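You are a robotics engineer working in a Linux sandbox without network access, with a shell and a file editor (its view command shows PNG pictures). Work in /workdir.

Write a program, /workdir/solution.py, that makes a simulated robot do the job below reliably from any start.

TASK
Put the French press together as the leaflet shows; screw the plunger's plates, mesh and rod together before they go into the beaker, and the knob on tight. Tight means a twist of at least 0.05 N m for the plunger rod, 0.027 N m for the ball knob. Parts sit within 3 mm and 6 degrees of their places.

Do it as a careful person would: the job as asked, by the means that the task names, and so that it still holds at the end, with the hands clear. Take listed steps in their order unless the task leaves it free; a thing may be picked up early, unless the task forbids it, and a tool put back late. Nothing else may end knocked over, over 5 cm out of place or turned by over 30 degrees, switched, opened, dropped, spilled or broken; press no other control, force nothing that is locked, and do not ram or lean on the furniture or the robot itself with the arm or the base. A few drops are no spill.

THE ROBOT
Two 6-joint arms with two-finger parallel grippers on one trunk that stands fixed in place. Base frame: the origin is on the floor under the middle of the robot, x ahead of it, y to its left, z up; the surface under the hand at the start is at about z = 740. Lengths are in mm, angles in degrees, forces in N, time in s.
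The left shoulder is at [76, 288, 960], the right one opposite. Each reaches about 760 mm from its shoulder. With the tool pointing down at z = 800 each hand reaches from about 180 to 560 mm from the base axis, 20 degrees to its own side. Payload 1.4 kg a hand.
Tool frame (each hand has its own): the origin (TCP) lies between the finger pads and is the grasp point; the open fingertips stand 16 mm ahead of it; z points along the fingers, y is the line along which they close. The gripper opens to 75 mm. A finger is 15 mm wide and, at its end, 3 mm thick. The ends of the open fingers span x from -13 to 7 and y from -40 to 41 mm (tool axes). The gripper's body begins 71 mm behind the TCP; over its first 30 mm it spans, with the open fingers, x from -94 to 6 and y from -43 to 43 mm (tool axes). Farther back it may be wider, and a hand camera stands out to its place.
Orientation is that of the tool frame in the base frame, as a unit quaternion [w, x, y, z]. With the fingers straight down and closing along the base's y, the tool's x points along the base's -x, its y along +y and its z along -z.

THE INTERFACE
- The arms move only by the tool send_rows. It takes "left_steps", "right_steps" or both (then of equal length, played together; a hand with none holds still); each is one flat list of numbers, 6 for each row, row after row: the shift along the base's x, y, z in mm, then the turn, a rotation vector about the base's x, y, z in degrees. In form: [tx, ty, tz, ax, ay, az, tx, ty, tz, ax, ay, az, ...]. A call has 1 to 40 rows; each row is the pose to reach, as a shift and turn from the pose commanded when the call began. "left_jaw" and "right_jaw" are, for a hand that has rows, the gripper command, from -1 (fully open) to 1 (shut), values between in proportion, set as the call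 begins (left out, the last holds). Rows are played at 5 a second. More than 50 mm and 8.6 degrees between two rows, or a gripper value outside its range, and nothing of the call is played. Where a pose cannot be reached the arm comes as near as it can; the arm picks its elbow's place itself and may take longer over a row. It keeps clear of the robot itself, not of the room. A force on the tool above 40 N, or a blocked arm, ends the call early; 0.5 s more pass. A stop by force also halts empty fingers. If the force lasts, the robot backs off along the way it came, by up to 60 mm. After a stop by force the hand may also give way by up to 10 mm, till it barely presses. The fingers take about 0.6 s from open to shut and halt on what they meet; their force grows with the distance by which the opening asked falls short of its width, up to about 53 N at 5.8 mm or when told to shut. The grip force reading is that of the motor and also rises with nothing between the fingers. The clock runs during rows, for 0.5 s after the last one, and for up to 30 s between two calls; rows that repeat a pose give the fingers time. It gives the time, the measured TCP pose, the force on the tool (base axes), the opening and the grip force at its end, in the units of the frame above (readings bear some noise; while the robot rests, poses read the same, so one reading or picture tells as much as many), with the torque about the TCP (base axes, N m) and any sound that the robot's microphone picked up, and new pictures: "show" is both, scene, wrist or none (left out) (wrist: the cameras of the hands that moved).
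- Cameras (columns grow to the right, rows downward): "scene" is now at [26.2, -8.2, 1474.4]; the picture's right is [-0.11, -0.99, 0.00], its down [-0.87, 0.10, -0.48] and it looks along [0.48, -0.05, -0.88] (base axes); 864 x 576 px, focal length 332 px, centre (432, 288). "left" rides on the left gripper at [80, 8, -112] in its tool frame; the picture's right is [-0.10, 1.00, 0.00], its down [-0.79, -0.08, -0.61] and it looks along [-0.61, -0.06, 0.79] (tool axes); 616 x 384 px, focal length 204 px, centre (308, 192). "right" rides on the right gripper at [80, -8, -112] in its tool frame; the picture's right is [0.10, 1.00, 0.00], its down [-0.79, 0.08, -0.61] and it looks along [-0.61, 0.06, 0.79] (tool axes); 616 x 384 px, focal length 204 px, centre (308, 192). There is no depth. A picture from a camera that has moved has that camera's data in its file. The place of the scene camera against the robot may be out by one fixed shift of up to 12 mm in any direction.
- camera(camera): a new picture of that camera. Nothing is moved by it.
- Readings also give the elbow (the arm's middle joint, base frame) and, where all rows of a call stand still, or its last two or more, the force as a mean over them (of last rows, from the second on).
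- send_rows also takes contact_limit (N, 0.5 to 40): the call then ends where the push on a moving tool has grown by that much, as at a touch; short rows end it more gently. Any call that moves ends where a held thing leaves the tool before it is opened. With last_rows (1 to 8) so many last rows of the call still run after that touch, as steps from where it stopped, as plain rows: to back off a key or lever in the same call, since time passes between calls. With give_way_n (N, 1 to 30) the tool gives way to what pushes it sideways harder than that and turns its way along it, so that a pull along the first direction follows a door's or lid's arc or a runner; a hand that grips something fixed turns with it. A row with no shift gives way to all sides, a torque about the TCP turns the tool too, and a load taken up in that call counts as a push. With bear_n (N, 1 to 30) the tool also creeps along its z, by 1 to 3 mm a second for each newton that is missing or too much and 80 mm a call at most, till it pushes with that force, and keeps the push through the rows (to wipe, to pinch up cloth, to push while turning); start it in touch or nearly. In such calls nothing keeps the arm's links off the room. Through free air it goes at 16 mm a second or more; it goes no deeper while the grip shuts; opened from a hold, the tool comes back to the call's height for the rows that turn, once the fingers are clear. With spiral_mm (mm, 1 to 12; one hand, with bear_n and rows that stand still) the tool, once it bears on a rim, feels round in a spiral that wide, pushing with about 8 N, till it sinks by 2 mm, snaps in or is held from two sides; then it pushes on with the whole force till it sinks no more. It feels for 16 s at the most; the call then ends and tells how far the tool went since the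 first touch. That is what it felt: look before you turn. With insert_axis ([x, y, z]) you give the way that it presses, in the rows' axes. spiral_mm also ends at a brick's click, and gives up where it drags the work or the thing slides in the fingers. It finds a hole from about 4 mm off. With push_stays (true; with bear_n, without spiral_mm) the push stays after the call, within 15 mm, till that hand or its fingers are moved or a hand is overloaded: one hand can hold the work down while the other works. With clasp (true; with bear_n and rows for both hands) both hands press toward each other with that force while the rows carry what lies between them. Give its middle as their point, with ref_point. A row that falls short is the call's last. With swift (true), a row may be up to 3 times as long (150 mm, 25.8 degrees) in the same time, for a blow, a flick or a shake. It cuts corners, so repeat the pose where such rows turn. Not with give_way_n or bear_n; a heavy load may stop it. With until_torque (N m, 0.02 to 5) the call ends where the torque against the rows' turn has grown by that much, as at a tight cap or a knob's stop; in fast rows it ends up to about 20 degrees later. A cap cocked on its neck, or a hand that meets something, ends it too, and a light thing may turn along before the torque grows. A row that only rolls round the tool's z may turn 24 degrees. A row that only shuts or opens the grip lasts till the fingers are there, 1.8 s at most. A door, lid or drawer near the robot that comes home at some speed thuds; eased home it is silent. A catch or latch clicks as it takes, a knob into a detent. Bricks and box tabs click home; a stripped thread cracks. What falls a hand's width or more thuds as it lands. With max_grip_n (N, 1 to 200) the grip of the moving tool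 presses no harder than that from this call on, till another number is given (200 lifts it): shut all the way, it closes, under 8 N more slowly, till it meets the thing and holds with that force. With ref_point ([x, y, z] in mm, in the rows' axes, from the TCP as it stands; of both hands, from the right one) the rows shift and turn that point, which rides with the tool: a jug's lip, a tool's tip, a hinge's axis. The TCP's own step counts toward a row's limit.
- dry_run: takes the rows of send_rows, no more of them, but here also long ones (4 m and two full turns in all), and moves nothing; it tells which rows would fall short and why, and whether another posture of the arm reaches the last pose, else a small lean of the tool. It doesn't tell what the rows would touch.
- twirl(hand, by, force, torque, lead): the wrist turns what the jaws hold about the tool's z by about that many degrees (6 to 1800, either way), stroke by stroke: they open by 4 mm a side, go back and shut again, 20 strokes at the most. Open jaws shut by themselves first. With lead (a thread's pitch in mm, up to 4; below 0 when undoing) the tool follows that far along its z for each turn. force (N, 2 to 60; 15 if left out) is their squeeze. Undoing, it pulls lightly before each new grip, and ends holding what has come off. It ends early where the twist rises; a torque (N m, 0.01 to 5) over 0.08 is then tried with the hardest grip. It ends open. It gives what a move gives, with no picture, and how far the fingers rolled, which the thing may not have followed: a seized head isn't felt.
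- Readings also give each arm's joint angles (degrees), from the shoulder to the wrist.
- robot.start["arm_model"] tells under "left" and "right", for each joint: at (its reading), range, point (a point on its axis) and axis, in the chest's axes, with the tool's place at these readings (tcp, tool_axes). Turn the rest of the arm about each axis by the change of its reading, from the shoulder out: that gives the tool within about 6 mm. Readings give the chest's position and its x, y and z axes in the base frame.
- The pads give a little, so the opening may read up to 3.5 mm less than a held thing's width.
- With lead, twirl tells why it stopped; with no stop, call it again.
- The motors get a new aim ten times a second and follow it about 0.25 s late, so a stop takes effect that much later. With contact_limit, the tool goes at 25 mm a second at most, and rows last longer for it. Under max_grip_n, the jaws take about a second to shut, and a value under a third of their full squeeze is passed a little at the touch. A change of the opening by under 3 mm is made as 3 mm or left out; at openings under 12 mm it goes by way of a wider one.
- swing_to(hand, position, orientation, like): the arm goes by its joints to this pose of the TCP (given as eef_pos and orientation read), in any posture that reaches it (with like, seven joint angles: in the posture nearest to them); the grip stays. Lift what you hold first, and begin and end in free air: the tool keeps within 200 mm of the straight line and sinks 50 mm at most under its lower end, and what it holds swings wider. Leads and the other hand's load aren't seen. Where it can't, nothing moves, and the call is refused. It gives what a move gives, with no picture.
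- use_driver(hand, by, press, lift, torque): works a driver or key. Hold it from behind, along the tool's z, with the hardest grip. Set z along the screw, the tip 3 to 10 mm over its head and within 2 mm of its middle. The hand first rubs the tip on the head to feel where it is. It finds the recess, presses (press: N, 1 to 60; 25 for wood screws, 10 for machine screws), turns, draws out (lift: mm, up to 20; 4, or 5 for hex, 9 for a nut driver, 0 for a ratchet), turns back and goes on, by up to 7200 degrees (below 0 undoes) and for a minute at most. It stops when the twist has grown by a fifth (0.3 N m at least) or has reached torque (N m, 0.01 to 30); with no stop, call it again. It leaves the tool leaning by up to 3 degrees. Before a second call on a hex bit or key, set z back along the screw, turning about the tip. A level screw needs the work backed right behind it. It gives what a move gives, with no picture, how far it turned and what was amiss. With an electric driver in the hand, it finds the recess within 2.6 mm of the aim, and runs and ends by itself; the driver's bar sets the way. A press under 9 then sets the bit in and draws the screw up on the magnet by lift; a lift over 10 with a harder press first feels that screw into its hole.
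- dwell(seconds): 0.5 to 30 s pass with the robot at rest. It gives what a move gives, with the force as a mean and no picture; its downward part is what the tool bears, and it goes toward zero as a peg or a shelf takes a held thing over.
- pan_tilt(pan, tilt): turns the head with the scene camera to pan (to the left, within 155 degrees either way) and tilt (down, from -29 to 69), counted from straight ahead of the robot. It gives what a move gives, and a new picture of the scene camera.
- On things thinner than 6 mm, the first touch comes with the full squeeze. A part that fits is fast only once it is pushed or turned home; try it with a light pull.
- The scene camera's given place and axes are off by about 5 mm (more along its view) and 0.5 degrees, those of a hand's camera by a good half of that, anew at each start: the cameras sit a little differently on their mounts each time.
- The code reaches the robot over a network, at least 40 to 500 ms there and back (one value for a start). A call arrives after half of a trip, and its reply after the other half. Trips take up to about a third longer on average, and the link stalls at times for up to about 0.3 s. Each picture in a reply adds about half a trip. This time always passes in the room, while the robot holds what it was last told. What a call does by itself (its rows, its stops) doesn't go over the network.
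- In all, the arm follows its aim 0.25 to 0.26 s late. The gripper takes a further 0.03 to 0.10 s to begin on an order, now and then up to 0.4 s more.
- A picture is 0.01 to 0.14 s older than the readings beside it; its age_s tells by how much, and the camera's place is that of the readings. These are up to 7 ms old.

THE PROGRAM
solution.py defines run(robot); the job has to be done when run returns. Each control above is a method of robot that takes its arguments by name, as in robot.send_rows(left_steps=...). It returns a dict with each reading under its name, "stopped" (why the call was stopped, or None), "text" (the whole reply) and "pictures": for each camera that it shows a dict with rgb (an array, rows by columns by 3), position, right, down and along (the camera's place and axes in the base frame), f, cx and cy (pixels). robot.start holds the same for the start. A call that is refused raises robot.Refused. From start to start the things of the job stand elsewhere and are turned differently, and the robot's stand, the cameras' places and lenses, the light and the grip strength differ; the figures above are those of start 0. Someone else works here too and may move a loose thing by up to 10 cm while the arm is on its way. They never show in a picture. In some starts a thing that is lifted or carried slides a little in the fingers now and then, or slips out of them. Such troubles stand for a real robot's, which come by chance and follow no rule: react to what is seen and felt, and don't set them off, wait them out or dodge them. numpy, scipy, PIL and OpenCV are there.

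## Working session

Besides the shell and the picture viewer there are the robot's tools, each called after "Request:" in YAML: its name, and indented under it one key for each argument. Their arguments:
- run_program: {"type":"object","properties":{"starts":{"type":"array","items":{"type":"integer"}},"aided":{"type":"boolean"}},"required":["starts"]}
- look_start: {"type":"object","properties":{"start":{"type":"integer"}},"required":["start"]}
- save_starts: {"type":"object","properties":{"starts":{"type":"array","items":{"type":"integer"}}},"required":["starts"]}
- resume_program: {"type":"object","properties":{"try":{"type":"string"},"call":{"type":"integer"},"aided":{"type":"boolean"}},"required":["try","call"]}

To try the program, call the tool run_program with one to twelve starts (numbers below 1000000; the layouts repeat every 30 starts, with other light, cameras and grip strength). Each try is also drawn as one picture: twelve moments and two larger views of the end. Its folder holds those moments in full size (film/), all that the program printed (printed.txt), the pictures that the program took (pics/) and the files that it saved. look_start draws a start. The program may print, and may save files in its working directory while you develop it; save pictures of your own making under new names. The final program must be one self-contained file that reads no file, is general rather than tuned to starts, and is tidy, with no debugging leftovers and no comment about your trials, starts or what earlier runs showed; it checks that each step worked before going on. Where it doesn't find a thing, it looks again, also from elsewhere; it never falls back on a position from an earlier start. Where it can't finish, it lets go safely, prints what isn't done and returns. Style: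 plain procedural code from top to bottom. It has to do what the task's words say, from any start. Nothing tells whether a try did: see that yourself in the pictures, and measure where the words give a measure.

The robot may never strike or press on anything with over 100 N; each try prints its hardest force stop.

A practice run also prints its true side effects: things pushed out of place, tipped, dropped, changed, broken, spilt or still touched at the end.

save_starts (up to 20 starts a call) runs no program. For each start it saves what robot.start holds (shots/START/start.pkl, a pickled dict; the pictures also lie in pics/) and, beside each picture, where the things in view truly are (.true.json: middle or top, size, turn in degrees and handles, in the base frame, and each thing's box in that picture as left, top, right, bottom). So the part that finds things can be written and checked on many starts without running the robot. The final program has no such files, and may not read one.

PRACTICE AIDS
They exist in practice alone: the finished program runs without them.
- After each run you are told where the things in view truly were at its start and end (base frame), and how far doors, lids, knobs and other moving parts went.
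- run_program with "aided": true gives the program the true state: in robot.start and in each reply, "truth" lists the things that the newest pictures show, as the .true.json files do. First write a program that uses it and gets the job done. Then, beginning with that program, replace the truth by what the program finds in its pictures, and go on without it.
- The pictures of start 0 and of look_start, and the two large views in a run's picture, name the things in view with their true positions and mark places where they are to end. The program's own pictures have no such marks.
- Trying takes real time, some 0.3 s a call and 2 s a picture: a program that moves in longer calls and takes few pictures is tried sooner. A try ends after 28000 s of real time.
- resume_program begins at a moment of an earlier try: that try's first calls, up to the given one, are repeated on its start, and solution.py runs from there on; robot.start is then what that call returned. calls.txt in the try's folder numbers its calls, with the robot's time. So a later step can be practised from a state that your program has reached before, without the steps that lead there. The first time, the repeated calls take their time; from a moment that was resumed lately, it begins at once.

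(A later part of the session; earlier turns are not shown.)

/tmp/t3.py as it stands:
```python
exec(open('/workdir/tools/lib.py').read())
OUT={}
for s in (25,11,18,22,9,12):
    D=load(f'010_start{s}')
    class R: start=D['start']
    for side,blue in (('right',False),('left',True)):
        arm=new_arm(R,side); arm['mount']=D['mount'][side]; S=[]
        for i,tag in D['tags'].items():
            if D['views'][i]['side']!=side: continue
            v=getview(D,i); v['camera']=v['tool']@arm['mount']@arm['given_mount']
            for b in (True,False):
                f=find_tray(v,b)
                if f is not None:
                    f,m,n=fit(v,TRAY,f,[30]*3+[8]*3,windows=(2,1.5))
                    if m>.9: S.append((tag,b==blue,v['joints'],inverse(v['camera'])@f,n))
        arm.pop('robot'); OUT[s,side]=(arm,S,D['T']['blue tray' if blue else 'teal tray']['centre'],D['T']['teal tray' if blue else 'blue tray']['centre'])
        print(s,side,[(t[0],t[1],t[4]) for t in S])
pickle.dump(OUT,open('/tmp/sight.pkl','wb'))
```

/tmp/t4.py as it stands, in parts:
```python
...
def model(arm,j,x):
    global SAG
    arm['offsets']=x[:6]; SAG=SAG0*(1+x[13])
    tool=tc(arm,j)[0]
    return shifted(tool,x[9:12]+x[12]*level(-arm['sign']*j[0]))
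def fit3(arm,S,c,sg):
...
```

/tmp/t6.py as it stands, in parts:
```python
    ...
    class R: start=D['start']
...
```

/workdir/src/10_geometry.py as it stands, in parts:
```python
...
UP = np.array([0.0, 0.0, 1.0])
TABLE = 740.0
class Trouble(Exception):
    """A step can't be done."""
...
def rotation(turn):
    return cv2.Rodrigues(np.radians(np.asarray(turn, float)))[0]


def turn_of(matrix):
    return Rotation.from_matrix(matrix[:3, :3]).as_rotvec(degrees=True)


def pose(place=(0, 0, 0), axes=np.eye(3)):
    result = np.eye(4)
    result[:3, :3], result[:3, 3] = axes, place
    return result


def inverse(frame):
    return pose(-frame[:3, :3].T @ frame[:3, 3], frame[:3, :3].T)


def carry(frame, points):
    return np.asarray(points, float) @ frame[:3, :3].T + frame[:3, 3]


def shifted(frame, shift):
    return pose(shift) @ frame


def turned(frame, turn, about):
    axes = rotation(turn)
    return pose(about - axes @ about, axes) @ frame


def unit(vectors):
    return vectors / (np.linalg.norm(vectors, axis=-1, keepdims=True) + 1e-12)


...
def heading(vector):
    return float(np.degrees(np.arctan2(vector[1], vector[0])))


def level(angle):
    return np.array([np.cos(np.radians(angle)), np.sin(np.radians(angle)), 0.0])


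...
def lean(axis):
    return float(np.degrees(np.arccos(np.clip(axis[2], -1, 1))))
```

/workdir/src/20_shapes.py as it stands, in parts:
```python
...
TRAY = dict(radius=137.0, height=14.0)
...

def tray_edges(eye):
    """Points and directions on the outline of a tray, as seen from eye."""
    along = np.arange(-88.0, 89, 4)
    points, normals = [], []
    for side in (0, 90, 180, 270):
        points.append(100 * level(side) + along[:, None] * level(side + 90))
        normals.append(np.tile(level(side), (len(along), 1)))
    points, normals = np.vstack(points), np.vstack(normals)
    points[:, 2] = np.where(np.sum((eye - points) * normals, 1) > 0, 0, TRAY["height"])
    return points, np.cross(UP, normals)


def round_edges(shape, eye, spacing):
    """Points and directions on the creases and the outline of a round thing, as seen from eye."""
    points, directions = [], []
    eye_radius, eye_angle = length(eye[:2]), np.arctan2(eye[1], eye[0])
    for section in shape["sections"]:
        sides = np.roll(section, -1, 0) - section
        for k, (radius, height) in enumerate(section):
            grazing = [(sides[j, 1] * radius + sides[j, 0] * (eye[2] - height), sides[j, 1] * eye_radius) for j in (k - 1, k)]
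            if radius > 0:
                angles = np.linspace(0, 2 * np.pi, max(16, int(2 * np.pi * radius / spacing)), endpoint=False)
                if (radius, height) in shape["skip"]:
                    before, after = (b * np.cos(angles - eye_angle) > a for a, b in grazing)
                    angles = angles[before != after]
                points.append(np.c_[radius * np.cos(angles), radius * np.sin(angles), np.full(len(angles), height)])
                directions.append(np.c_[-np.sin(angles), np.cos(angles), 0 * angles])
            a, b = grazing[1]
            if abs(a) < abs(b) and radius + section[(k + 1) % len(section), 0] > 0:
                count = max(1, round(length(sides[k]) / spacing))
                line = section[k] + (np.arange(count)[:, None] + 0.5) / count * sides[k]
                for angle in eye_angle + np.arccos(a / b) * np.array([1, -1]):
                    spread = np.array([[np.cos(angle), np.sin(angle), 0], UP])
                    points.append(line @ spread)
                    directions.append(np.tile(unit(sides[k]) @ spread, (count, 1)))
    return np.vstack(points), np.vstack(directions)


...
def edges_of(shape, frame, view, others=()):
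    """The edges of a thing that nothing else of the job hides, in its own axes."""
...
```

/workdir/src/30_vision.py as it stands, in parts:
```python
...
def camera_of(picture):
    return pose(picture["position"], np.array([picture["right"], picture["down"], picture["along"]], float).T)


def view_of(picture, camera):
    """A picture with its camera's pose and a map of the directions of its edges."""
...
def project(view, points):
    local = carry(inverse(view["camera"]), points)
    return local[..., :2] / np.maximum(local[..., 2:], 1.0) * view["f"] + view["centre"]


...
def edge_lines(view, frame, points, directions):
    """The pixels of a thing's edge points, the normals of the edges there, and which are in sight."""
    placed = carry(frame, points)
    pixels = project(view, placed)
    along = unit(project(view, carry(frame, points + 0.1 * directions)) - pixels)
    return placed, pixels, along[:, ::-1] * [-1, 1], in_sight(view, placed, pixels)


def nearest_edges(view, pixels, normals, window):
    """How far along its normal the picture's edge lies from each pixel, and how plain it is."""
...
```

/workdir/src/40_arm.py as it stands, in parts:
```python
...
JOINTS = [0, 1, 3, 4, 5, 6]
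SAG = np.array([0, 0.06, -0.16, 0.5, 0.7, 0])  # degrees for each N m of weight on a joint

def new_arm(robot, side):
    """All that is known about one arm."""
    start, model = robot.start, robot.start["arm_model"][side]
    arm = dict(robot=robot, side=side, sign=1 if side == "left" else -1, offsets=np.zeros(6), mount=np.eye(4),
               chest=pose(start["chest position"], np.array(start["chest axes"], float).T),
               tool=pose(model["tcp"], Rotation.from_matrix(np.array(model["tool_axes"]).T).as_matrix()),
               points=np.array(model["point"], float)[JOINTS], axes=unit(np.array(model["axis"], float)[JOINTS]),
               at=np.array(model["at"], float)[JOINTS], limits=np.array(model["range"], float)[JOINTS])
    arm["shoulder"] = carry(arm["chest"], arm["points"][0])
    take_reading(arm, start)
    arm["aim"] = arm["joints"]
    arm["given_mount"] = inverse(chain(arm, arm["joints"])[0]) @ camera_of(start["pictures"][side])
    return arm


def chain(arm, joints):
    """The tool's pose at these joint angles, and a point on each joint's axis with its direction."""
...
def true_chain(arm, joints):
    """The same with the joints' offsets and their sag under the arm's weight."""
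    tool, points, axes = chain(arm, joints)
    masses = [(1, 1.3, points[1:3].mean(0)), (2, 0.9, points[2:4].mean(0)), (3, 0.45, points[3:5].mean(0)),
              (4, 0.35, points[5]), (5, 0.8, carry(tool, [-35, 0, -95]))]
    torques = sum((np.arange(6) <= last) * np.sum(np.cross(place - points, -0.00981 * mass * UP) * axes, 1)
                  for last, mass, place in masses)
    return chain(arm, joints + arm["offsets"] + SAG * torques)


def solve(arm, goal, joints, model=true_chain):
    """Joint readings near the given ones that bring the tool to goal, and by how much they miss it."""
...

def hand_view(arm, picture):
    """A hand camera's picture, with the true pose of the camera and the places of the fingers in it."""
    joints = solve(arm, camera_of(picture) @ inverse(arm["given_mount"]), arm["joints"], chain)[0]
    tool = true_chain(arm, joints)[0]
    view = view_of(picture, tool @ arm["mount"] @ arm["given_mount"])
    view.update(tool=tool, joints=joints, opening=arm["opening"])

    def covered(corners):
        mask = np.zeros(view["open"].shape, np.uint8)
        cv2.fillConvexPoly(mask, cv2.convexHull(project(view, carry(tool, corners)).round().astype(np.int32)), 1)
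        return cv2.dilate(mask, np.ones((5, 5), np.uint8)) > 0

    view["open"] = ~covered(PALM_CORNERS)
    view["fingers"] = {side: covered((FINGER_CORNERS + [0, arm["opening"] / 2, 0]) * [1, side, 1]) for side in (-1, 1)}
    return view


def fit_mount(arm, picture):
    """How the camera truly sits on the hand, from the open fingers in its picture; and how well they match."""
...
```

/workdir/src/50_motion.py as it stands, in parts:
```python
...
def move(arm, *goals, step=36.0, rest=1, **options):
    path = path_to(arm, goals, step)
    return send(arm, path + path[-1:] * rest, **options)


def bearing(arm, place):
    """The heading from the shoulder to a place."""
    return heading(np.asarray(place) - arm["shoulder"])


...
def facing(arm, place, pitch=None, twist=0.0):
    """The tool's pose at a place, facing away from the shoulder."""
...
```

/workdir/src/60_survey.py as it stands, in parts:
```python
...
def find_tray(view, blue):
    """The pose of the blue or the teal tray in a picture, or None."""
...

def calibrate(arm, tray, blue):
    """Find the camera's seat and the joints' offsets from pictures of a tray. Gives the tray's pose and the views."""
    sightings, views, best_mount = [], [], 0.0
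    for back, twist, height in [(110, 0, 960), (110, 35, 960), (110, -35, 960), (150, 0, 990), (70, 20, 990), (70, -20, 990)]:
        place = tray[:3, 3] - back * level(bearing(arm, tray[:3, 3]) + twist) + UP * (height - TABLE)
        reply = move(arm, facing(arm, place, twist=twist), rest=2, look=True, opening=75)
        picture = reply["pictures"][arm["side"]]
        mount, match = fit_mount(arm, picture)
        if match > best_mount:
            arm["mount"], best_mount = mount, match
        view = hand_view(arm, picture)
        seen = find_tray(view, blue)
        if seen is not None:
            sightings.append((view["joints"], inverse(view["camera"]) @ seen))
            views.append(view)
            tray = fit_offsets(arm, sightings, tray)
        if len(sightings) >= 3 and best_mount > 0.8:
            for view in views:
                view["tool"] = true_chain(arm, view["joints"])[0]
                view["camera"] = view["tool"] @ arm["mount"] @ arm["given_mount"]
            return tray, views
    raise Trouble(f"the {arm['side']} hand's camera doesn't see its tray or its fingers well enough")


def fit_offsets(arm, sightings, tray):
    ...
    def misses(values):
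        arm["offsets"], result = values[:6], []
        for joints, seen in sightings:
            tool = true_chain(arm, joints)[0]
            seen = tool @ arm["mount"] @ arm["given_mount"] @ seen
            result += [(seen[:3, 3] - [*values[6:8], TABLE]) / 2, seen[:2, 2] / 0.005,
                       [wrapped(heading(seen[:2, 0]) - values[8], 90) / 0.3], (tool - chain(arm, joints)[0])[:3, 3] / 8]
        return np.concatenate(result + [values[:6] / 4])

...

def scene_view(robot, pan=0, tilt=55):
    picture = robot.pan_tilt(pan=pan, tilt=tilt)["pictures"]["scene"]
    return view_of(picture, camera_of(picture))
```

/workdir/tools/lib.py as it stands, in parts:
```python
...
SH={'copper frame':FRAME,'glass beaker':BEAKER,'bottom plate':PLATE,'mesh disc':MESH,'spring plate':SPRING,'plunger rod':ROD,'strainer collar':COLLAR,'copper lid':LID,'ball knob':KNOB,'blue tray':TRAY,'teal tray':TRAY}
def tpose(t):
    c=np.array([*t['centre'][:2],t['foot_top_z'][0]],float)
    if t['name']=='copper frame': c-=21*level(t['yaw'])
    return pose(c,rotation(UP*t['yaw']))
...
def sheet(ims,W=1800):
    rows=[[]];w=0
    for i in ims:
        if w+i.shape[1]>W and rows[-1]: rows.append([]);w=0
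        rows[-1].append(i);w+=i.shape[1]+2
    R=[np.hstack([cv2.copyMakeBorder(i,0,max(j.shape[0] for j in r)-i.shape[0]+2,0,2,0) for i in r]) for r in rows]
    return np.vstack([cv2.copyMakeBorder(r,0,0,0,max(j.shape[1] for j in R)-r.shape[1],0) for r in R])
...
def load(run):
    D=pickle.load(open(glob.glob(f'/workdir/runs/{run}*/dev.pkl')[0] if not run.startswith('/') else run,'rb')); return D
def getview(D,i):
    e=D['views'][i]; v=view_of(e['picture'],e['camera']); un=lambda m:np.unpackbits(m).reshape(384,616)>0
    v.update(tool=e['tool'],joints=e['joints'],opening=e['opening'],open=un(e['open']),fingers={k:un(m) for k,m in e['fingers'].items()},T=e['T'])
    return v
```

```bash
cd /workdir; python3 - <<'E'
import re
p='src/20_shapes.py'; s=open(p).read()
old=s[s.index('def tray_edges'):s.index('def round_edges')]
new='''def tray_edges(eye):
    """Points and directions on the outline of a tray, whose rim is rounded, as seen from eye."""
    along, rounding = np.arange(-86.0, 87, 4)[:, None], 4.7
    points, directions = [], []
    for side in (0, 90, 180, 270):
        outward, beyond = level(side), eye @ level(side) - 100
        middle = (100 - rounding) * outward + UP * (rounding if beyond > 0 else TRAY["height"] - rounding)
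        points.append(middle + rounding * unit(eye[2] * outward - beyond * UP) + along * level(side + 90))
        directions.append(np.tile(level(side + 90), (len(along), 1)))
    return np.vstack(points), np.vstack(directions)


'''
open(p,'w').write(s.replace(old,new))
E
python3 /tmp/t3.py >/dev/null; cat > /tmp/t5.py <<'E'
exec(open('/tmp/t4.py').read().split("e=1e-3")[0])
e=1e-3
for use in (('cal',),('cal','far'),('cal','far','near'),None):
  for name,sg in {'xy':[50,50,e,e,e],'xyz':[50,50,3,e,e]}.items():
    EE=[];XX=[];OT=[];P=[]
    for (s,side),(arm,S,c,c2) in OUT.items():
        own=[t for t in S if t[1]]
        x=fit3(arm,[t for t in own if use is None or t[0] in use],c,np.array(sg)); t=pose([*x[6:8],TABLE],rotation(UP*x[8]))
        XX.append(np.r_[x[:6],x[9:12],x[6:8]-c[:2]])
        for tag,o,j,seen,n in S:
            tool=model(arm,j,x); f=tool@arm['mount']@arm['given_mount']@seen
            if o:
                f=f@pose(axes=rotation(UP*90*round((x[8]-heading(f[:2,0]))/90)))
                EE.append(np.r_[carry(t@inverse(f),tool[:3,3])-tool[:3,3],turn_of(t@inverse(f))]); P.append((s,side,tag,EE[-1].round(1)))
            else: OT.append(np.r_[f[:3,3]-[*c2[:2],740],lean(f[:3,2])])
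    EE=np.array(EE); print(use,name,'rms',np.sqrt((EE**2).mean(0)),'maxz',abs(EE[:,2]).max().round(1),'other',np.sqrt((np.array(OT)**2).mean(0)))
    if use and len(use)==3 and name=='xyz':
        print(np.array(XX).round(1)); [print(p) for p in P if abs(p[3][:3]).max()>4]
E
python3 /tmp/t5.py
```

```text
('cal',) xy rms [3.79 3.05 2.64 0.57 0.71 0.19] maxz 10.5 other [9.12 9.48 7.37 1.33]
('cal',) xyz rms [3.75 3.07 2.55 0.57 0.7  0.19] maxz 10.5 other [9.24 9.42 7.35 1.33]
('cal', 'far') xy rms [3.74 2.96 1.83 0.57 0.69 0.19] maxz 8.4 other [9.62 9.77 6.97 1.34]
('cal', 'far') xyz rms [3.8  2.97 1.91 0.57 0.69 0.19] maxz 8.4 other [9.66 9.69 7.   1.34]
('cal', 'far', 'near') xy rms [3.47 2.82 2.24 0.55 0.55 0.18] maxz 8.3 other [8.07 9.64 6.09 1.2 ]
('cal', 'far', 'near') xyz rms [3.45 2.83 2.24 0.56 0.54 0.18] maxz 8.3 other [8.06 9.65 6.06 1.2 ]
[[  0.5  -1.3   2.1   2.4   1.8   0.4  13.3   2.1  -0.6  -3.2   2.2]
 [  1.2  -3.5   3.4  -4.8   1.2  -0.7  -2.7   0.4  -1.7   2.3  -0.1]
 [ -0.    1.1   0.1   2.8  -0.6  -0.4   0.9   0.1   0.6  -0.7  -0.1]
 [  0.   -0.9   1.6   1.5   0.8  -0.4   8.9  -3.4  -1.5   0.3  -1.4]
 [ -0.2  -1.5   2.   -0.    0.5  -0.1   5.    2.4   0.4  -1.1   3.5]
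 [ -0.2  -2.3   2.7  -1.    0.9  -0.6   3.2  -5.   -1.5   0.3  -0.6]
 [ -0.3  -0.3   0.7   1.2  -4.1  -0.    3.  -11.1   0.9  -1.2  -0. ]
 [  0.1  -0.4   1.3   2.6   1.    1.4  10.1  -6.2  -0.3  -2.2  -6.6]
 [ -0.2  -0.8   1.1  -0.8  -2.2   1.7  -2.9  -6.5  -0.7   1.2   1.4]
 [ -0.   -0.9   1.6   2.4  -0.4   0.7  13.3  -3.8  -0.1  -1.1  -8. ]
 [ -0.2  -0.8   0.9  -3.1  -0.3  -5.4  -8.2   4.2  -0.4   3.8   1.7]
 [  0.1   0.    1.1   2.6   1.6   1.1   9.4  -8.6  -1.3  -2.   -7.8]]
(25, 'left', 'far', array([-5.6,  0.6, -6.7,  0.1, -0.8,  0.2]))
(25, 'left', 'spot2', array([-8.8, -3.7, -6.6, -0.2, -0.4,  0. ]))
(11, 'right', 'cal', array([ 6.9, -1.6,  6.1,  0.3,  1.4, -0.1]))
(11, 'right', 'cal', array([ 9.2, -1.5,  6.8, -0.3,  1.8, -0.2]))
(11, 'right', 'near', array([ 5.2,  1.9,  3.1, -0.1,  1.5,  0.1]))
(11, 'right', 'near', array([ 5.6,  1.5,  3.2, -0. ,  1.5,  0.1]))
(11, 'right', 'ball knob', array([10.6, -3.5,  6.4, -0.8,  1.1, -0. ]))
(11, 'right', 'copper lid', array([ 1.5, -0.7,  4.2,  0.3,  1.1, -0.1]))
(11, 'right', 'spot', array([22.7, -2.7,  2.6, -1.9,  0.5,  0. ]))
(11, 'left', 'spot2', array([-0. , -0.3, -5.1,  1.1, -0.2, -0.3]))
(18, 'right', 'far', array([  8.9, -10.4,  -2.1,   3. ,   2.3,   1.1]))
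(18, 'right', 'ball knob', array([-0.5,  4.1, -2.1, -0.5, -0.8, -0.1]))
(18, 'right', 'spot2', array([ 2.9, 18.2, -3.3, -2.1, -0.2, -0.4]))
(18, 'left', 'spot2', array([ -0.8, -12.9,  -5.1,   1.6,   0.6,   0.4]))
(22, 'right', 'spot2', array([ 7.5,  2.4, -8.3, -1.4, -0.3, -0.2]))
(9, 'right', 'spot2', array([ 5.1,  2.2, -1.4, -1. , -0.6,  0.3]))
None xy rms [1.62 2.58 1.74 0.55 0.38 0.18] maxz 8.3 other [5.07 9.72 5.2  0.97]
None xyz rms [1.51 2.58 1.73 0.55 0.38 0.18] maxz 8.3 other [4.8  9.94 5.24 0.97]
```

```bash
cd /workdir; python3 /tmp/t6.py; cat > /tmp/t9.py <<'E'
exec(open('/workdir/tools/lib.py').read())
OUT=pickle.load(open('/tmp/edges.pkl','rb')); SAG0=SAG.copy()
KN=np.array([-75,-50,-25,0,25,50,75.]); NX=38; NG=15
# x: 0:6 offsets, 6:9 shift, 9:12 mount t, 12:15 mount r, 15 sag, 16:19 blue, 19:22 teal, 22 radial, 23:25 chest tilt, 25:28 gain J1..3, 28:31 gain J4..6, 31:34 tool rot, 34:38 sag each
def tool_of(x,g,arm,j):
    global SAG
    arm['offsets']=x[:6]+x[25:31]*(j-[20,30,80,65,90,0])/50; SAG=SAG0*(1+x[15])+np.r_[0,x[34:38]+g[10:14],0]
    t=shifted(true_chain(arm,j)[0],x[6:9]+x[22]*level(-arm['sign']*j[0]))
    return turned(t,[*x[23:25],0],np.array([300,0,900]))@pose(axes=rotation(x[31:34]))
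def res(x,g,arm,S,T,per=False):
    r=[]; cache={}
    for e in S:
        if e['i'] not in cache: cache[e['i']]=tool_of(x,g,arm,e['j'])@arm['mount']@arm['given_mount']@pose(x[9:12],rotation(x[12:15]))
        t=T['blue tray' if e['blue'] else 'teal tray']; d=x[16:19] if e['blue'] else x[19:22]
        M=inverse(cache[e['i']])@pose([t['centre'][0]+d[0],t['centre'][1]+d[1],740],rotation(UP*(t['yaw']+d[2])))
        P=e['P'][::5]; eye=inverse(M)[:3,3]; n=np.round(P*[1,1,0]/180.)
        phi=np.arctan2(((eye-P)*n).sum(1),eye[2]-P[:,2]); w=np.interp(np.degrees(phi),KN,g[:7])+g[7]*np.linalg.norm(eye-P,axis=1)/204
        P=P+w[:,None]*(n*np.cos(phi)[:,None]-UP*np.sin(phi)[:,None])
        L=carry(M,P); u=L[:,:2]/L[:,2:]; u=u*(1+g[9]/100*(u**2).sum(1,keepdims=True))
        r.append(((u*e['f']*(1+g[8]/100)+e['c']-e['px'][::5])*e['nr'][::5]).sum(1))
    return r if per else np.concatenate(r)
def solve_all(sx,sg,its=5):
    X={k:np.zeros(NX) for k in OUT}; g=np.zeros(NG); K=list(OUT); N=NX*len(K)+NG
    for it in range(its):
        H=np.zeros((N,N)); b=np.zeros(N); R=[]
        for a,k in enumerate(K):
            x=X[k]; r=res(x,g,*OUT[k]); R.append(r)
            J=[(res(x+np.eye(NX)[i]*.01,g,*OUT[k])-r)/.01 if sx[i]>2e-3 else 0*r for i in range(NX)]+[(res(x,g+np.eye(NG)[i]*.01,*OUT[k])-r)/.01 if sg[i]>2e-3 else 0*r for i in range(NG)]
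            J=np.array(J).T; w=1/(1+(r/(1 if it>1 else 5))**2); idx=np.r_[NX*a:NX*a+NX,N-NG:N]
            H[np.ix_(idx,idx)]+=J.T*w@J; b[idx]+=J.T@(w*r)
        p=1/np.r_[np.tile(sx,len(K)),sg]**2; cur=np.r_[np.concatenate([X[k] for k in K]),g]
        cur=cur-np.linalg.solve(H+np.diag(p),b+p*cur)
        for a,k in enumerate(K): X[k]=cur[NX*a:NX*a+NX]
        g=cur[-NG:]
    return X,g,np.array([np.median(abs(r)) for r in R])
e=1e-3
def SX(**k):
    s=np.r_[[4]*6,20,20,10,[e]*7,[.1]*6,[e]*16]
    for n,v in k.items(): s[dict(tilt=slice(23,25),gain=slice(25,31),rot=slice(31,34),sag=slice(34,38),mount=slice(9,12))[n]]=v
    return s
if __name__=='__main__':
  sg=np.r_[[3]*7,1,e,e,[.2]*4,e]
  for name,sx,show in (('shift',SX(),slice(0,0)),('tilt',SX(tilt=2),slice(23,25)),('gain',SX(gain=1),slice(25,31)),('rot',SX(rot=3),slice(31,34)),('sag',SX(sag=.3),slice(34,38))):
    X,g,m=solve_all(sx,sg); print(name,'med',m.mean().round(3),m,'\n g',g); print(np.array([x[show] for x in X.values()]).T.round(1))
    if name=='shift':
        pickle.dump((X,g),open('/tmp/ref.pkl','wb'))
        for k in [(11,'right'),(12,'left')]: print([(e['tag'],e['blue'],round(float(np.median(abs(r))),1)) for e,r in zip(OUT[k][1],res(X[k],g,*OUT[k],True))])
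E
time python3 /tmp/t9.py
```

```text
shift med 0.38 [0.31 0.35 0.53 0.37 0.37 0.31 0.33 0.34 0.31 0.37 0.3  0.68] 
 g [ 0.7   0.1   0.48  0.07  0.23  0.68  2.35 -0.27  0.    0.    0.02  0.21  0.17  1.01  0.  ]
[]
[('cal', True, 1.1), ('cal', False, 0.6), ('cal', False, 0.3), ('near', True, 0.3), ('near', False, 0.3), ('low', True, 0.5), ('near', True, 0.4), ('near', False, 0.3), ('ball knob', True, 0.5), ('ball knob', False, 0.5), ('copper lid', False, 1.0), ('spot', False, 0.6), ('spot2', True, 2.1), ('frame', True, 0.6)]
[('cal', True, 1.1), ('cal', False, 0.9), ('cal', True, 0.8), ('cal', False, 0.8), ('cal', True, 1.2), ('far', True, 0.9), ('near', True, 0.6), ('near', True, 0.2), ('bottom plate', True, 0.5), ('spot2', True, 0.3), ('spot2', False, 1.0), ('frame', False, 0.5)]
tilt med 0.289 [0.29 0.3  0.27 0.24 0.27 0.25 0.31 0.27 0.28 0.27 0.21 0.51] 
 g [ 0.55 -0.32 -0.03  0.12  0.77  0.23  2.47 -0.12  0.    0.   -0.03  0.21  0.    0.73  0.  ]
[[ 0.2 -0.2 -0.1  0.1  0.3 -0.2 -0.1 -0.2  0.1 -0.2  0.1 -0.6]
 [-0.7 -0.2 -1.9 -1.3 -1.5 -0.2 -1.1 -1.2 -0.9 -1.2 -1.3 -1.8]]
gain med 0.305 [0.23 0.27 0.32 0.29 0.26 0.23 0.33 0.31 0.27 0.4  0.28 0.45] 
 g [ 0.54  0.71  0.7   0.21 -0.12  0.37  1.49 -0.25  0.    0.    0.02  0.19  0.14  0.8   0.  ]
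[[ 0.6 -0.1 -0.   0.6  0.6  0.9 -0.   0.2  0.2  0.3  0.3  1.2]
 [ 0.4 -0.6  0.3  1.2  0.9  0.6  0.5  0.7  0.4  0.3  0.8  1.4]
 [ 0.  -0.2 -0.5 -0.   0.1  0.4  0.3  0.1  0.3  0.1  0.4 -0.3]
 [-0.  -0.5 -0.6  0.2 -0.1  0.6  0.3  0.4  0.3  0.1  0.6  0.9]
 [ 0.1  0.3 -0.5 -1.3 -0.2 -0.1 -0.7 -3.3 -0.5 -0.5  0.5 -0.9]
 [ 0.4  0.1 -1.6  0.6 -0.   0.4 -0.2 -0.3 -0.1  0.   0.   0.4]]
rot med 0.32 [0.23 0.34 0.4  0.34 0.31 0.25 0.29 0.34 0.26 0.38 0.24 0.47] 
 g [ 1.25 -0.1   0.17 -0.22 -0.04  0.34  0.44 -0.14  0.    0.    0.01  0.26  0.04  0.2   0.  ]
[[-0.7  0.   0.6 -0.2 -0.4  0.2  0.   0.  -0.4 -0.3 -0.2 -0.1]
 [-0.2 -0.1 -1.1 -0.5 -0.7 -0.3 -0.5 -0.1 -0.4 -0.1 -0.6 -0.8]
 [ 1.7 -0.7 -0.5  2.1  0.3  1.2  2.7 -0.   4.1  2.2  0.5  1.8]]
sag med 0.351 [0.3  0.33 0.38 0.32 0.35 0.25 0.33 0.33 0.32 0.39 0.3  0.63] 
 g [ 0.87  0.42  0.63 -0.02 -0.02  0.34  1.48 -0.24  0.    0.    0.04  0.13  0.1   0.95  0.  ]
[[-0.  -0.   0.1  0.1  0.  -0.1 -0.   0.  -0.  -0.  -0.   0.1]
 [ 0.2 -0.1  0.2 -0.  -0.1 -0.1  0.1  0.1  0.1  0.1 -0.1 -0.1]
 [ 0.3  0.2  0.2 -0.1  0.2 -0.3  0.1 -0.1 -0.   0.   0.  -0.2]
 [ 0.   0.   0.   0.2  0.2  0.2  0.3  0.2  0.2  0.   0.3  0.4]]
real	1m11.458s
user	1m40.841s
sys	0m0.216s
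```

```bash
cd /workdir; python3 - <<'E'
p='src/40_arm.py'; s=open(p).read()
s=s.replace("SAG = np.array([0, 0.06, -0.16, 0.5, 0.7, 0])","SAG = np.array([0, 0.04, 0.04, 0.5, 1.3, 0])")
s=s.replace('offsets=np.zeros(6), mount=np.eye(4),','offsets=np.zeros(6), stand=np.eye(4), mount=np.eye(4),')
s=s.replace('''    return chain(arm, joints + arm["offsets"] + SAG * torques)
''','''    tool, points, axes = chain(arm, joints + arm["offsets"] + SAG * torques)
    return arm["stand"] @ tool, carry(arm["stand"], points), axes @ arm["stand"][:3, :3].T
''')
s=s.replace("The same with the joints' offsets and their sag under the arm's weight.","The same with the errors of the arm's stand, its joints' offsets and their sag under its weight.")
open(p,'w').write(s)
p='src/60_survey.py'; s=open(p).read()
old=s[s.index('def calibrate'):s.index('def scene_view')]
new='''def tray_sighting(view, blue, expected):
    """The outline of a tray in a view: points on the tray, their pixels and the edge's normals. None if unseen."""
    seen = find_tray(view, blue)
    if seen is None:
        return None
    seen = seen @ pose(axes=rotation(UP * 90 * round((heading(expected[:2, 0]) - heading(seen[:2, 0])) / 90)))
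    points, directions = edges_of(TRAY, seen, view)
    _, pixels, normals, shown = edge_lines(view, seen, points, directions)
    offsets, plain = nearest_edges(view, pixels, normals, 1.5)
    keep = np.flatnonzero(shown & (plain > 0.5) & (np.abs(offsets) < 0.8))[::3]
    return view, blue, points[keep], (pixels + normals * offsets[:, None])[keep], normals[keep]


def fit_arm(arm, sightings, trays):
    """Set the arm's errors so that the trays lie flat and in one place in all sightings. Gives those places."""
    def apply(values):
        arm["offsets"] = values[:6]
        arm["stand"] = shifted(turned(np.eye(4), [0, values[9], 0], np.array([350, 0, 900])), values[6:9])
        return [pose([x, y, TABLE], rotation(UP * yaw)) for x, y, yaw in values[10:].reshape(2, 3)]

    def misses(values):
        places, result = apply(values), [values[:10] / [1.5, 2, 2, 4, 3, 4, 20, 20, 4, 1], (values[10:] - first) / 15]
        for view, blue, points, pixels, normals in sightings:
            place_view(arm, view)
            result += [np.sum((project(view, carry(places[blue], points)) - pixels) * normals, 1) / 1.5,
                       (view["tool"] - chain(arm, view["joints"])[0])[:3, 3] / 12]
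        return np.concatenate(result)

    first = np.ravel([[*tray[:2, 3], heading(tray[:2, 0])] for tray in trays])
    values = least_squares(misses, np.r_[np.zeros(10), first], max_nfev=6, x_scale="jac").x
    return apply(least_squares(misses, values, max_nfev=8, x_scale="jac", loss="cauchy", f_scale=0.7).x)


def calibrate(arm, trays):
    """Find the camera's seat and the arm's errors from pictures of the teal and the blue tray.

    Gives the trays' poses as this hand sees them, and the views."""
    own = int(arm["side"] == "left")
    middle = trays[own][:3, 3] + 215 * UP
    stands = [(middle - back * level(bearing(arm, middle) + twist), twist)
              for back, twist in [(130, 0), (105, 35), (105, -35), (-20, 0), (150, 20), (60, -20), (60, 20)]]
    between = np.array([330, (trays[0][1, 3] + trays[1][1, 3]) / 2, TABLE + 220])
    stands.insert(4, (between, 40 * arm["sign"]))
    sightings, views, best_mount = [], [], 0.0
    for place, twist in stands:
        picture = move(arm, facing(arm, place, twist=twist), rest=2, look=True, opening=75)["pictures"][arm["side"]]
        mount, match = fit_mount(arm, picture) if best_mount < 0.9 else (None, 0)
        if match > best_mount:
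            arm["mount"], best_mount = mount, match
        views.append(hand_view(arm, picture))
        sightings += filter(None, (tray_sighting(views[-1], blue, trays[blue]) for blue in (0, 1)))
        enough = len(views) >= 5 and sum(sighting[1] == own for sighting in sightings) >= 3 and best_mount > 0.8
        if sightings and (enough or len(views) == 1):
            trays = fit_arm(arm, sightings, trays)
        if enough:
            return trays, [place_view(arm, view) for view in views]
    raise Trouble(f"the {arm['side']} hand's camera doesn't see its tray or its fingers well enough")


'''
open(p,'w').write(s.replace(old,new))
p='src/40_arm.py'; s=open(p).read()
s=s.replace('''    tool = true_chain(arm, joints)[0]
    view = view_of(picture, tool @ arm["mount"] @ arm["given_mount"])
    view.update(tool=tool, joints=joints, opening=arm["opening"])
''','''    view = place_view(arm, dict(view_of(picture, None), joints=joints, opening=arm["opening"]))
''').replace("carry(tool, corners)","carry(view[\"tool\"], corners)")
s=s.replace('''def hand_view(''','''def place_view(arm, view):
    view["tool"] = true_chain(arm, view["joints"])[0]
    view["camera"] = view["tool"] @ arm["mount"] @ arm["given_mount"]
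    return view


def hand_view(''')
open(p,'w').write(s)
E
cat > /tmp/t10.py <<'E'
exec(open('/tmp/t9.py').read().split("if __name__")[0])
import time
if not os.path.exists('/tmp/ref2.pkl'):
    X,g,m=solve_all(SX(tilt=2,gain=.3,sag=.1),np.r_[[1]*7,1,e,e,[.2]*4,e]); print(m,g); pickle.dump((X,g),open('/tmp/ref2.pkl','wb'))
X,g=pickle.load(open('/tmp/ref2.pkl','rb')); ALL=[]
for (s,side),(arm0,S,T) in OUT.items():
    D=load(f'010_start{s}'); arm=dict(arm0,stand=np.eye(4),offsets=np.zeros(6)); SAG=SAG0.copy()
    sv=view_of(D['scene']['picture'],camera_of(D['scene']['picture'])); trays=[find_tray(sv,b) for b in (0,1)]
    sight=[]; nn=0
    for i,tag in D['tags'].items():
        if D['views'][i]['side']!=side or tag not in('cal','far','spot2'): continue
        v=place_view(arm,getview(D,i)); sight+=filter(None,(tray_sighting(v,b,trays[b]) for b in (0,1)))
    t0=time.time(); tr=fit_arm(arm,sight,trays); t0=time.time()-t0
    E=[]; mine={}
    for i,tag in D['tags'].items():
        if D['views'][i]['side']==side and tag not in('cal','near','far'): mine[i]=true_chain(arm,D['views'][i]['joints'])[0]
    for i,a in mine.items():
        b=tool_of(X[s,side],g,dict(arm0,stand=np.eye(4)),D['views'][i]['joints']); E.append(np.r_[(a-b)[:3,3],turn_of(a@inverse(b))])
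    E=np.array(E); ALL.append(E); print(s,side,len(sight),'%.1fs'%t0,arm['offsets'].round(1),'xy',E[:,:2].mean(0).round(0),'z',E[:,2].round(1),'tilt',np.hypot(E[:,3],E[:,4]).round(1))
E
python3 /tmp/t10.py
```

```text
Traceback (most recent call last):
  File "/tmp/t10.py", line 4, in <module>
    X,g,m=solve_all(SX(tilt=2,gain=.3,sag=.1),np.r_[[1]*7,1,e,e,[.2]*4,e]); print(m,g); pickle.dump((X,g),open('/tmp/ref2.pkl','wb'))
          ~~~~~~~~~^^^^^^^^^^^^^^^^^^^^^^^^^^^^^^^^^^^^^^^^^^^^^^^^^^^^^^^
  File "<string>", line 27, in solve_all
  File "<string>", line 13, in res
  File "<string>", line 8, in tool_of
  File "/workdir/src/40_arm.py", line 41, in true_chain
    return arm["stand"] @ tool, carry(arm["stand"], points), axes @ arm["stand"][:3, :3].T
           ~~~^^^^^^^^^
KeyError: 'stand'
```

```bash
cd /workdir; python3 /tmp/t6.py; python3 /tmp/t10.py
```

```text
[0.2  0.25 0.26 0.19 0.22 0.24 0.27 0.26 0.26 0.24 0.21 0.41] [ 0.61  0.29  0.25  0.12  0.32 -0.1   1.09 -0.11  0.    0.    0.02  0.01  0.01  0.6   0.  ]
25 right 8 1.2s [ 0.4 -0.   0.   2.7  2.4 -0.1] xy [-1.  1.] z [1.5 0.7 0.3 1.2 0.4 0.4 0.5] tilt [0.2 0.2 0.1 0.2 0.1 0.1 0.1]
25 left 9 0.9s [-0.2 -0.6 -0.4 -4.9  1.2 -0.8] xy [3. 6.] z [-1.7 -0.6 -0.6 -1.9 -1.2 -1.2 -0.8] tilt [0.1 0.3 0.3 0.3 0.2 0.2 0.2]
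11 right 7 0.9s [  0.7   7.  -10.5  10.8  -0.5  -2.8] xy [-0.  7.] z [ 3.6 -4.7 -3.5 -2.3  2.6  3.5 -2.4] tilt [0.5 0.4 0.3 0.4 0.5 0.5 0.2]
11 left 5 0.6s [ 0.1  0.7 -1.7  3.2  0.8 -0.7] xy [-2.  0.] z [1.5 0.5 0.9 0.6 3.5 3.5 1.6] tilt [0.3 0.2 0.2 0.2 0.4 0.4 0.3]
18 right 7 1.4s [ 0.1 -0.3 -0.   0.2  1.  -0.2] xy [2. 0.] z [3.5 1.3 2.2 2.8 3.1 3.2 1.2] tilt [0.6 0.6 0.6 0.5 1.1 1.1 0.8]
18 left 9 1.7s [-0.1  1.2  0.8 -2.2  0.6 -0.4] xy [-0.  2.] z [ 1.8 -0.4 -1.4  1.3 -2.7 -2.7 -2.3] tilt [0.1 0.1 0.2 0.1 0.4 0.4 0.4]
22 right 8 0.9s [-0.6  0.5  1.9 -1.2 -3.5  0.2] xy [-2.  1.] z [3.4 1.3 2.8 1.3 1.5 1.5 1.4] tilt [0.4 0.2 0.3 0.3 0.4 0.4 0.4]
22 left 9 1.1s [0.1 1.3 0.1 2.3 0.7 1.9] xy [-3. -6.] z [ 2.4  0.5 -0.1  1.4 -0.2 -0.2 -0.2] tilt [0.3 0.2 0.2 0.3 0.3 0.2 0.4]
9 right 8 1.1s [-0.7  0.2 -0.5 -0.1 -1.6  1. ] xy [2. 0.] z [0.6 0.5 0.4 0.5 0.2 0.2 0.1] tilt [0.1 0.1 0.  0.1 0.1 0.1 0.1]
9 left 9 1.2s [-0.3  0.8 -0.1  2.6 -0.6  0.9] xy [-2. -6.] z [ 1.  -0.3 -0.7  0.3 -0.2 -0.2 -0.9] tilt [0.1 0.2 0.2 0.1 0.3 0.3 0.2]
12 right 8 1.4s [-0.1  0.2 -0.3 -3.2  0.2 -5.6] xy [2. 1.] z [0.5 0.5 0.3 0.5 0.3 0.4 0.3] tilt [0.1 0.  0.  0.  0.1 0.1 0.1]
12 left 9 1.0s [ 0.4  2.2 -1.3  3.5  1.   1.6] xy [-5. -6.] z [ 1.8 -0.7 -1.2 -0.2 -0.9 -0.9 -1.6] tilt [0.5 0.1 0.1 0.3 0.4 0.4 0.4]
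```

```bash
cd /workdir; python3 - <<'E'
p='src/40_arm.py'; s=open(p).read()
s=s.replace("SAG = np.array([0, 0.04, 0.04, 0.5, 1.3, 0])","SAG = np.array([0, 0.06, 0.05, 0.5, 1.7, 0])")
open(p,'w').write(s)
p='src/60_survey.py'; s=open(p).read()
s=s.replace("result += [np.sum((project(view, carry(places[blue], points)) - pixels) * normals, 1) / 1.5,","result += [np.arcsinh(np.sum((project(view, carry(places[blue], points)) - pixels) * normals, 1)) / 2,")
s=s.replace('''    values = least_squares(misses, np.r_[np.zeros(10), first], max_nfev=6, x_scale="jac").x
    return apply(least_squares(misses, values, max_nfev=8, x_scale="jac", loss="cauchy", f_scale=0.7).x)''','''    return apply(least_squares(misses, np.r_[np.zeros(10), first], method="lm", ftol=1e-4, max_nfev=500).x)''')
open(p,'w').write(s)
E
sed -i 's/SAG=SAG0.copy()$/SAG=SAG0.copy()/' /tmp/t10.py; rm /tmp/ref2.pkl; python3 /tmp/t10.py
cat > /tmp/t11.py <<'E'
exec(open('/tmp/t9.py').read().split("if __name__")[0])
X,g=pickle.load(open('/tmp/ref2.pkl','rb')); REF={}
for (s,side),(arm,S,T) in OUT.items():
    D=load(f'010_start{s}')
    for i,tag in D['tags'].items():
        if D['views'][i]['side']==side:
            t=tool_of(X[s,side],g,arm,D['views'][i]['joints']); REF[s,i]=(tag,side,t,t@arm['mount']@arm['given_mount'])
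pickle.dump(REF,open('/workdir/tools/ref010.pkl','wb'))
E
python3 /tmp/t11.py
cat >> tools/lib.py <<'E'
_C={}
def refviews(tag,side=None):
    for (s,i),(t,sd,tool,cam) in pickle.load(open('/workdir/tools/ref010.pkl','rb')).items():
        if t==tag and side in(None,sd):
            if s not in _C: _C[s]=load(f'010_start{s}')
            v=getview(_C[s],i); v['tool']=tool; v['camera']=cam; v['T']=_C[s]['T']; v['s']=s; v['i']=i
            yield v
def crop(view,shape,frame,size=290,pad=8):
    pts,d=edges_of(shape,frame,view); A=project(view,carry(frame,pts)); lo=np.floor(A.min(0)-pad); hi=A.max(0)+pad; k=size/max(hi-lo)
    im=cv2.warpAffine(view['image'],np.array([[1/k,0,lo[0]],[0,1/k,lo[1]]]),tuple(((hi-lo)*k).astype(int)),flags=cv2.INTER_CUBIC|cv2.WARP_INVERSE_MAP)
    return np.ascontiguousarray((255*(np.clip(im,0,255)/255)**.7).astype(np.uint8)[::-1,::-1,::-1])
E
cat > /tmp/t12.py <<'E'
exec(open('/workdir/tools/lib.py').read())
ims=[]
for n in ('bottom plate','mesh disc','spring plate','strainer collar'):
    for v in refviews(n): ims.append(crop(v,SH[n],tpose(v['T'][n]),296))
cv2.imwrite('view/a.png',sheet(ims))
E
python3 /tmp/t12.py
```

```text
[0.2  0.25 0.26 0.19 0.22 0.24 0.26 0.25 0.25 0.24 0.21 0.41] [ 0.6   0.29  0.25  0.11  0.31 -0.07  1.05 -0.11  0.    0.    0.    0.    0.02  0.5   0.  ]
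25 right 8 0.8s [ 0.4 -0.3  0.3  2.5  2.4 -0. ] xy [-1.  1.] z [1.5 0.4 0.4 1.1 0.3 0.4 0.4] tilt [0.2 0.2 0.1 0.2 0.1 0.1 0.1]
25 left 9 1.4s [ 0.  -1.  -0.1 -5.   1.2 -0.7] xy [3. 5.] z [-1.8 -0.6 -0.6 -1.7 -1.3 -1.3 -0.9] tilt [0.2 0.3 0.2 0.3 0.2 0.1 0.2]
11 right 6 0.7s [ 0.3  1.7 -2.2  6.4 -0.4 -3. ] xy [-1.  6.] z [ 1.2 -1.4 -0.8 -0.2  2.5  2.8  0. ] tilt [0.5 0.4 0.4 0.4 0.6 0.6 0.6]
11 left 5 0.7s [ 0.   0.1 -0.9  2.7  0.8 -0.6] xy [-2.  0.] z [1.6 0.5 0.8 0.8 3.9 3.9 1.6] tilt [0.3 0.3 0.2 0.3 0.5 0.5 0.3]
18 right 7 0.6s [ 0.2 -0.6  0.   0.2  1.1 -0.2] xy [2. 1.] z [3.3 0.9 2.  2.6 2.8 3.  0.8] tilt [0.4 0.6 0.5 0.5 1.1 1.1 0.7]
18 left 9 0.6s [-0.1 -0.1  0.1 -0.7  0.5 -0.5] xy [1. 3.] z [-0.5 -0.2 -1.   0.  -2.6 -2.6 -2.2] tilt [0.3 0.2 0.2 0.2 0.3 0.3 0.3]
22 right 8 0.9s [-0.6 -0.  -0.1  1.  -3.5 -0. ] xy [0. 1.] z [1.7 0.3 0.8 0.7 1.5 1.5 1.2] tilt [0.2 0.2 0.2 0.3 0.3 0.4 0.3]
22 left 8 0.7s [ 0.   0.6 -0.5  3.   0.8  1.8] xy [-2. -5.] z [ 1.3 -0.1 -0.4  0.4 -0.2 -0.2 -0.2] tilt [0.2 0.2 0.2 0.2 0.3 0.2 0.3]
9 right 8 0.8s [-0.5 -0.2 -0.2 -0.3 -1.6  1. ] xy [1. 0.] z [ 0.9  0.2  0.5  0.7  0.4  0.4 -0.1] tilt [0.1 0.2 0.1 0.1 0.2 0.2 0.2]
9 left 9 0.6s [-0.3  0.1 -0.1  2.8 -0.6  0.9] xy [-1. -6.] z [ 0.5 -0.5 -0.9  0.1 -0.2 -0.2 -1.1] tilt [0.  0.2 0.2 0.1 0.3 0.3 0.3]
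12 right 8 0.9s [ 0.1 -0.2 -0.3 -3.1  0.2 -5.7] xy [ 1. -0.] z [0.6 0.5 0.4 0.7 0.6 0.6 0.4] tilt [0.1 0.1 0.1 0.1 0.2 0.3 0.2]
12 left 9 0.9s [ 0.5  1.4 -1.3  3.9  1.1  1.7] xy [-5. -6.] z [ 1.9 -0.5 -1.   0.1 -0.1 -0.1 -1.2] tilt [0.6 0.2 0.3 0.5 0.6 0.5 0.6]
```

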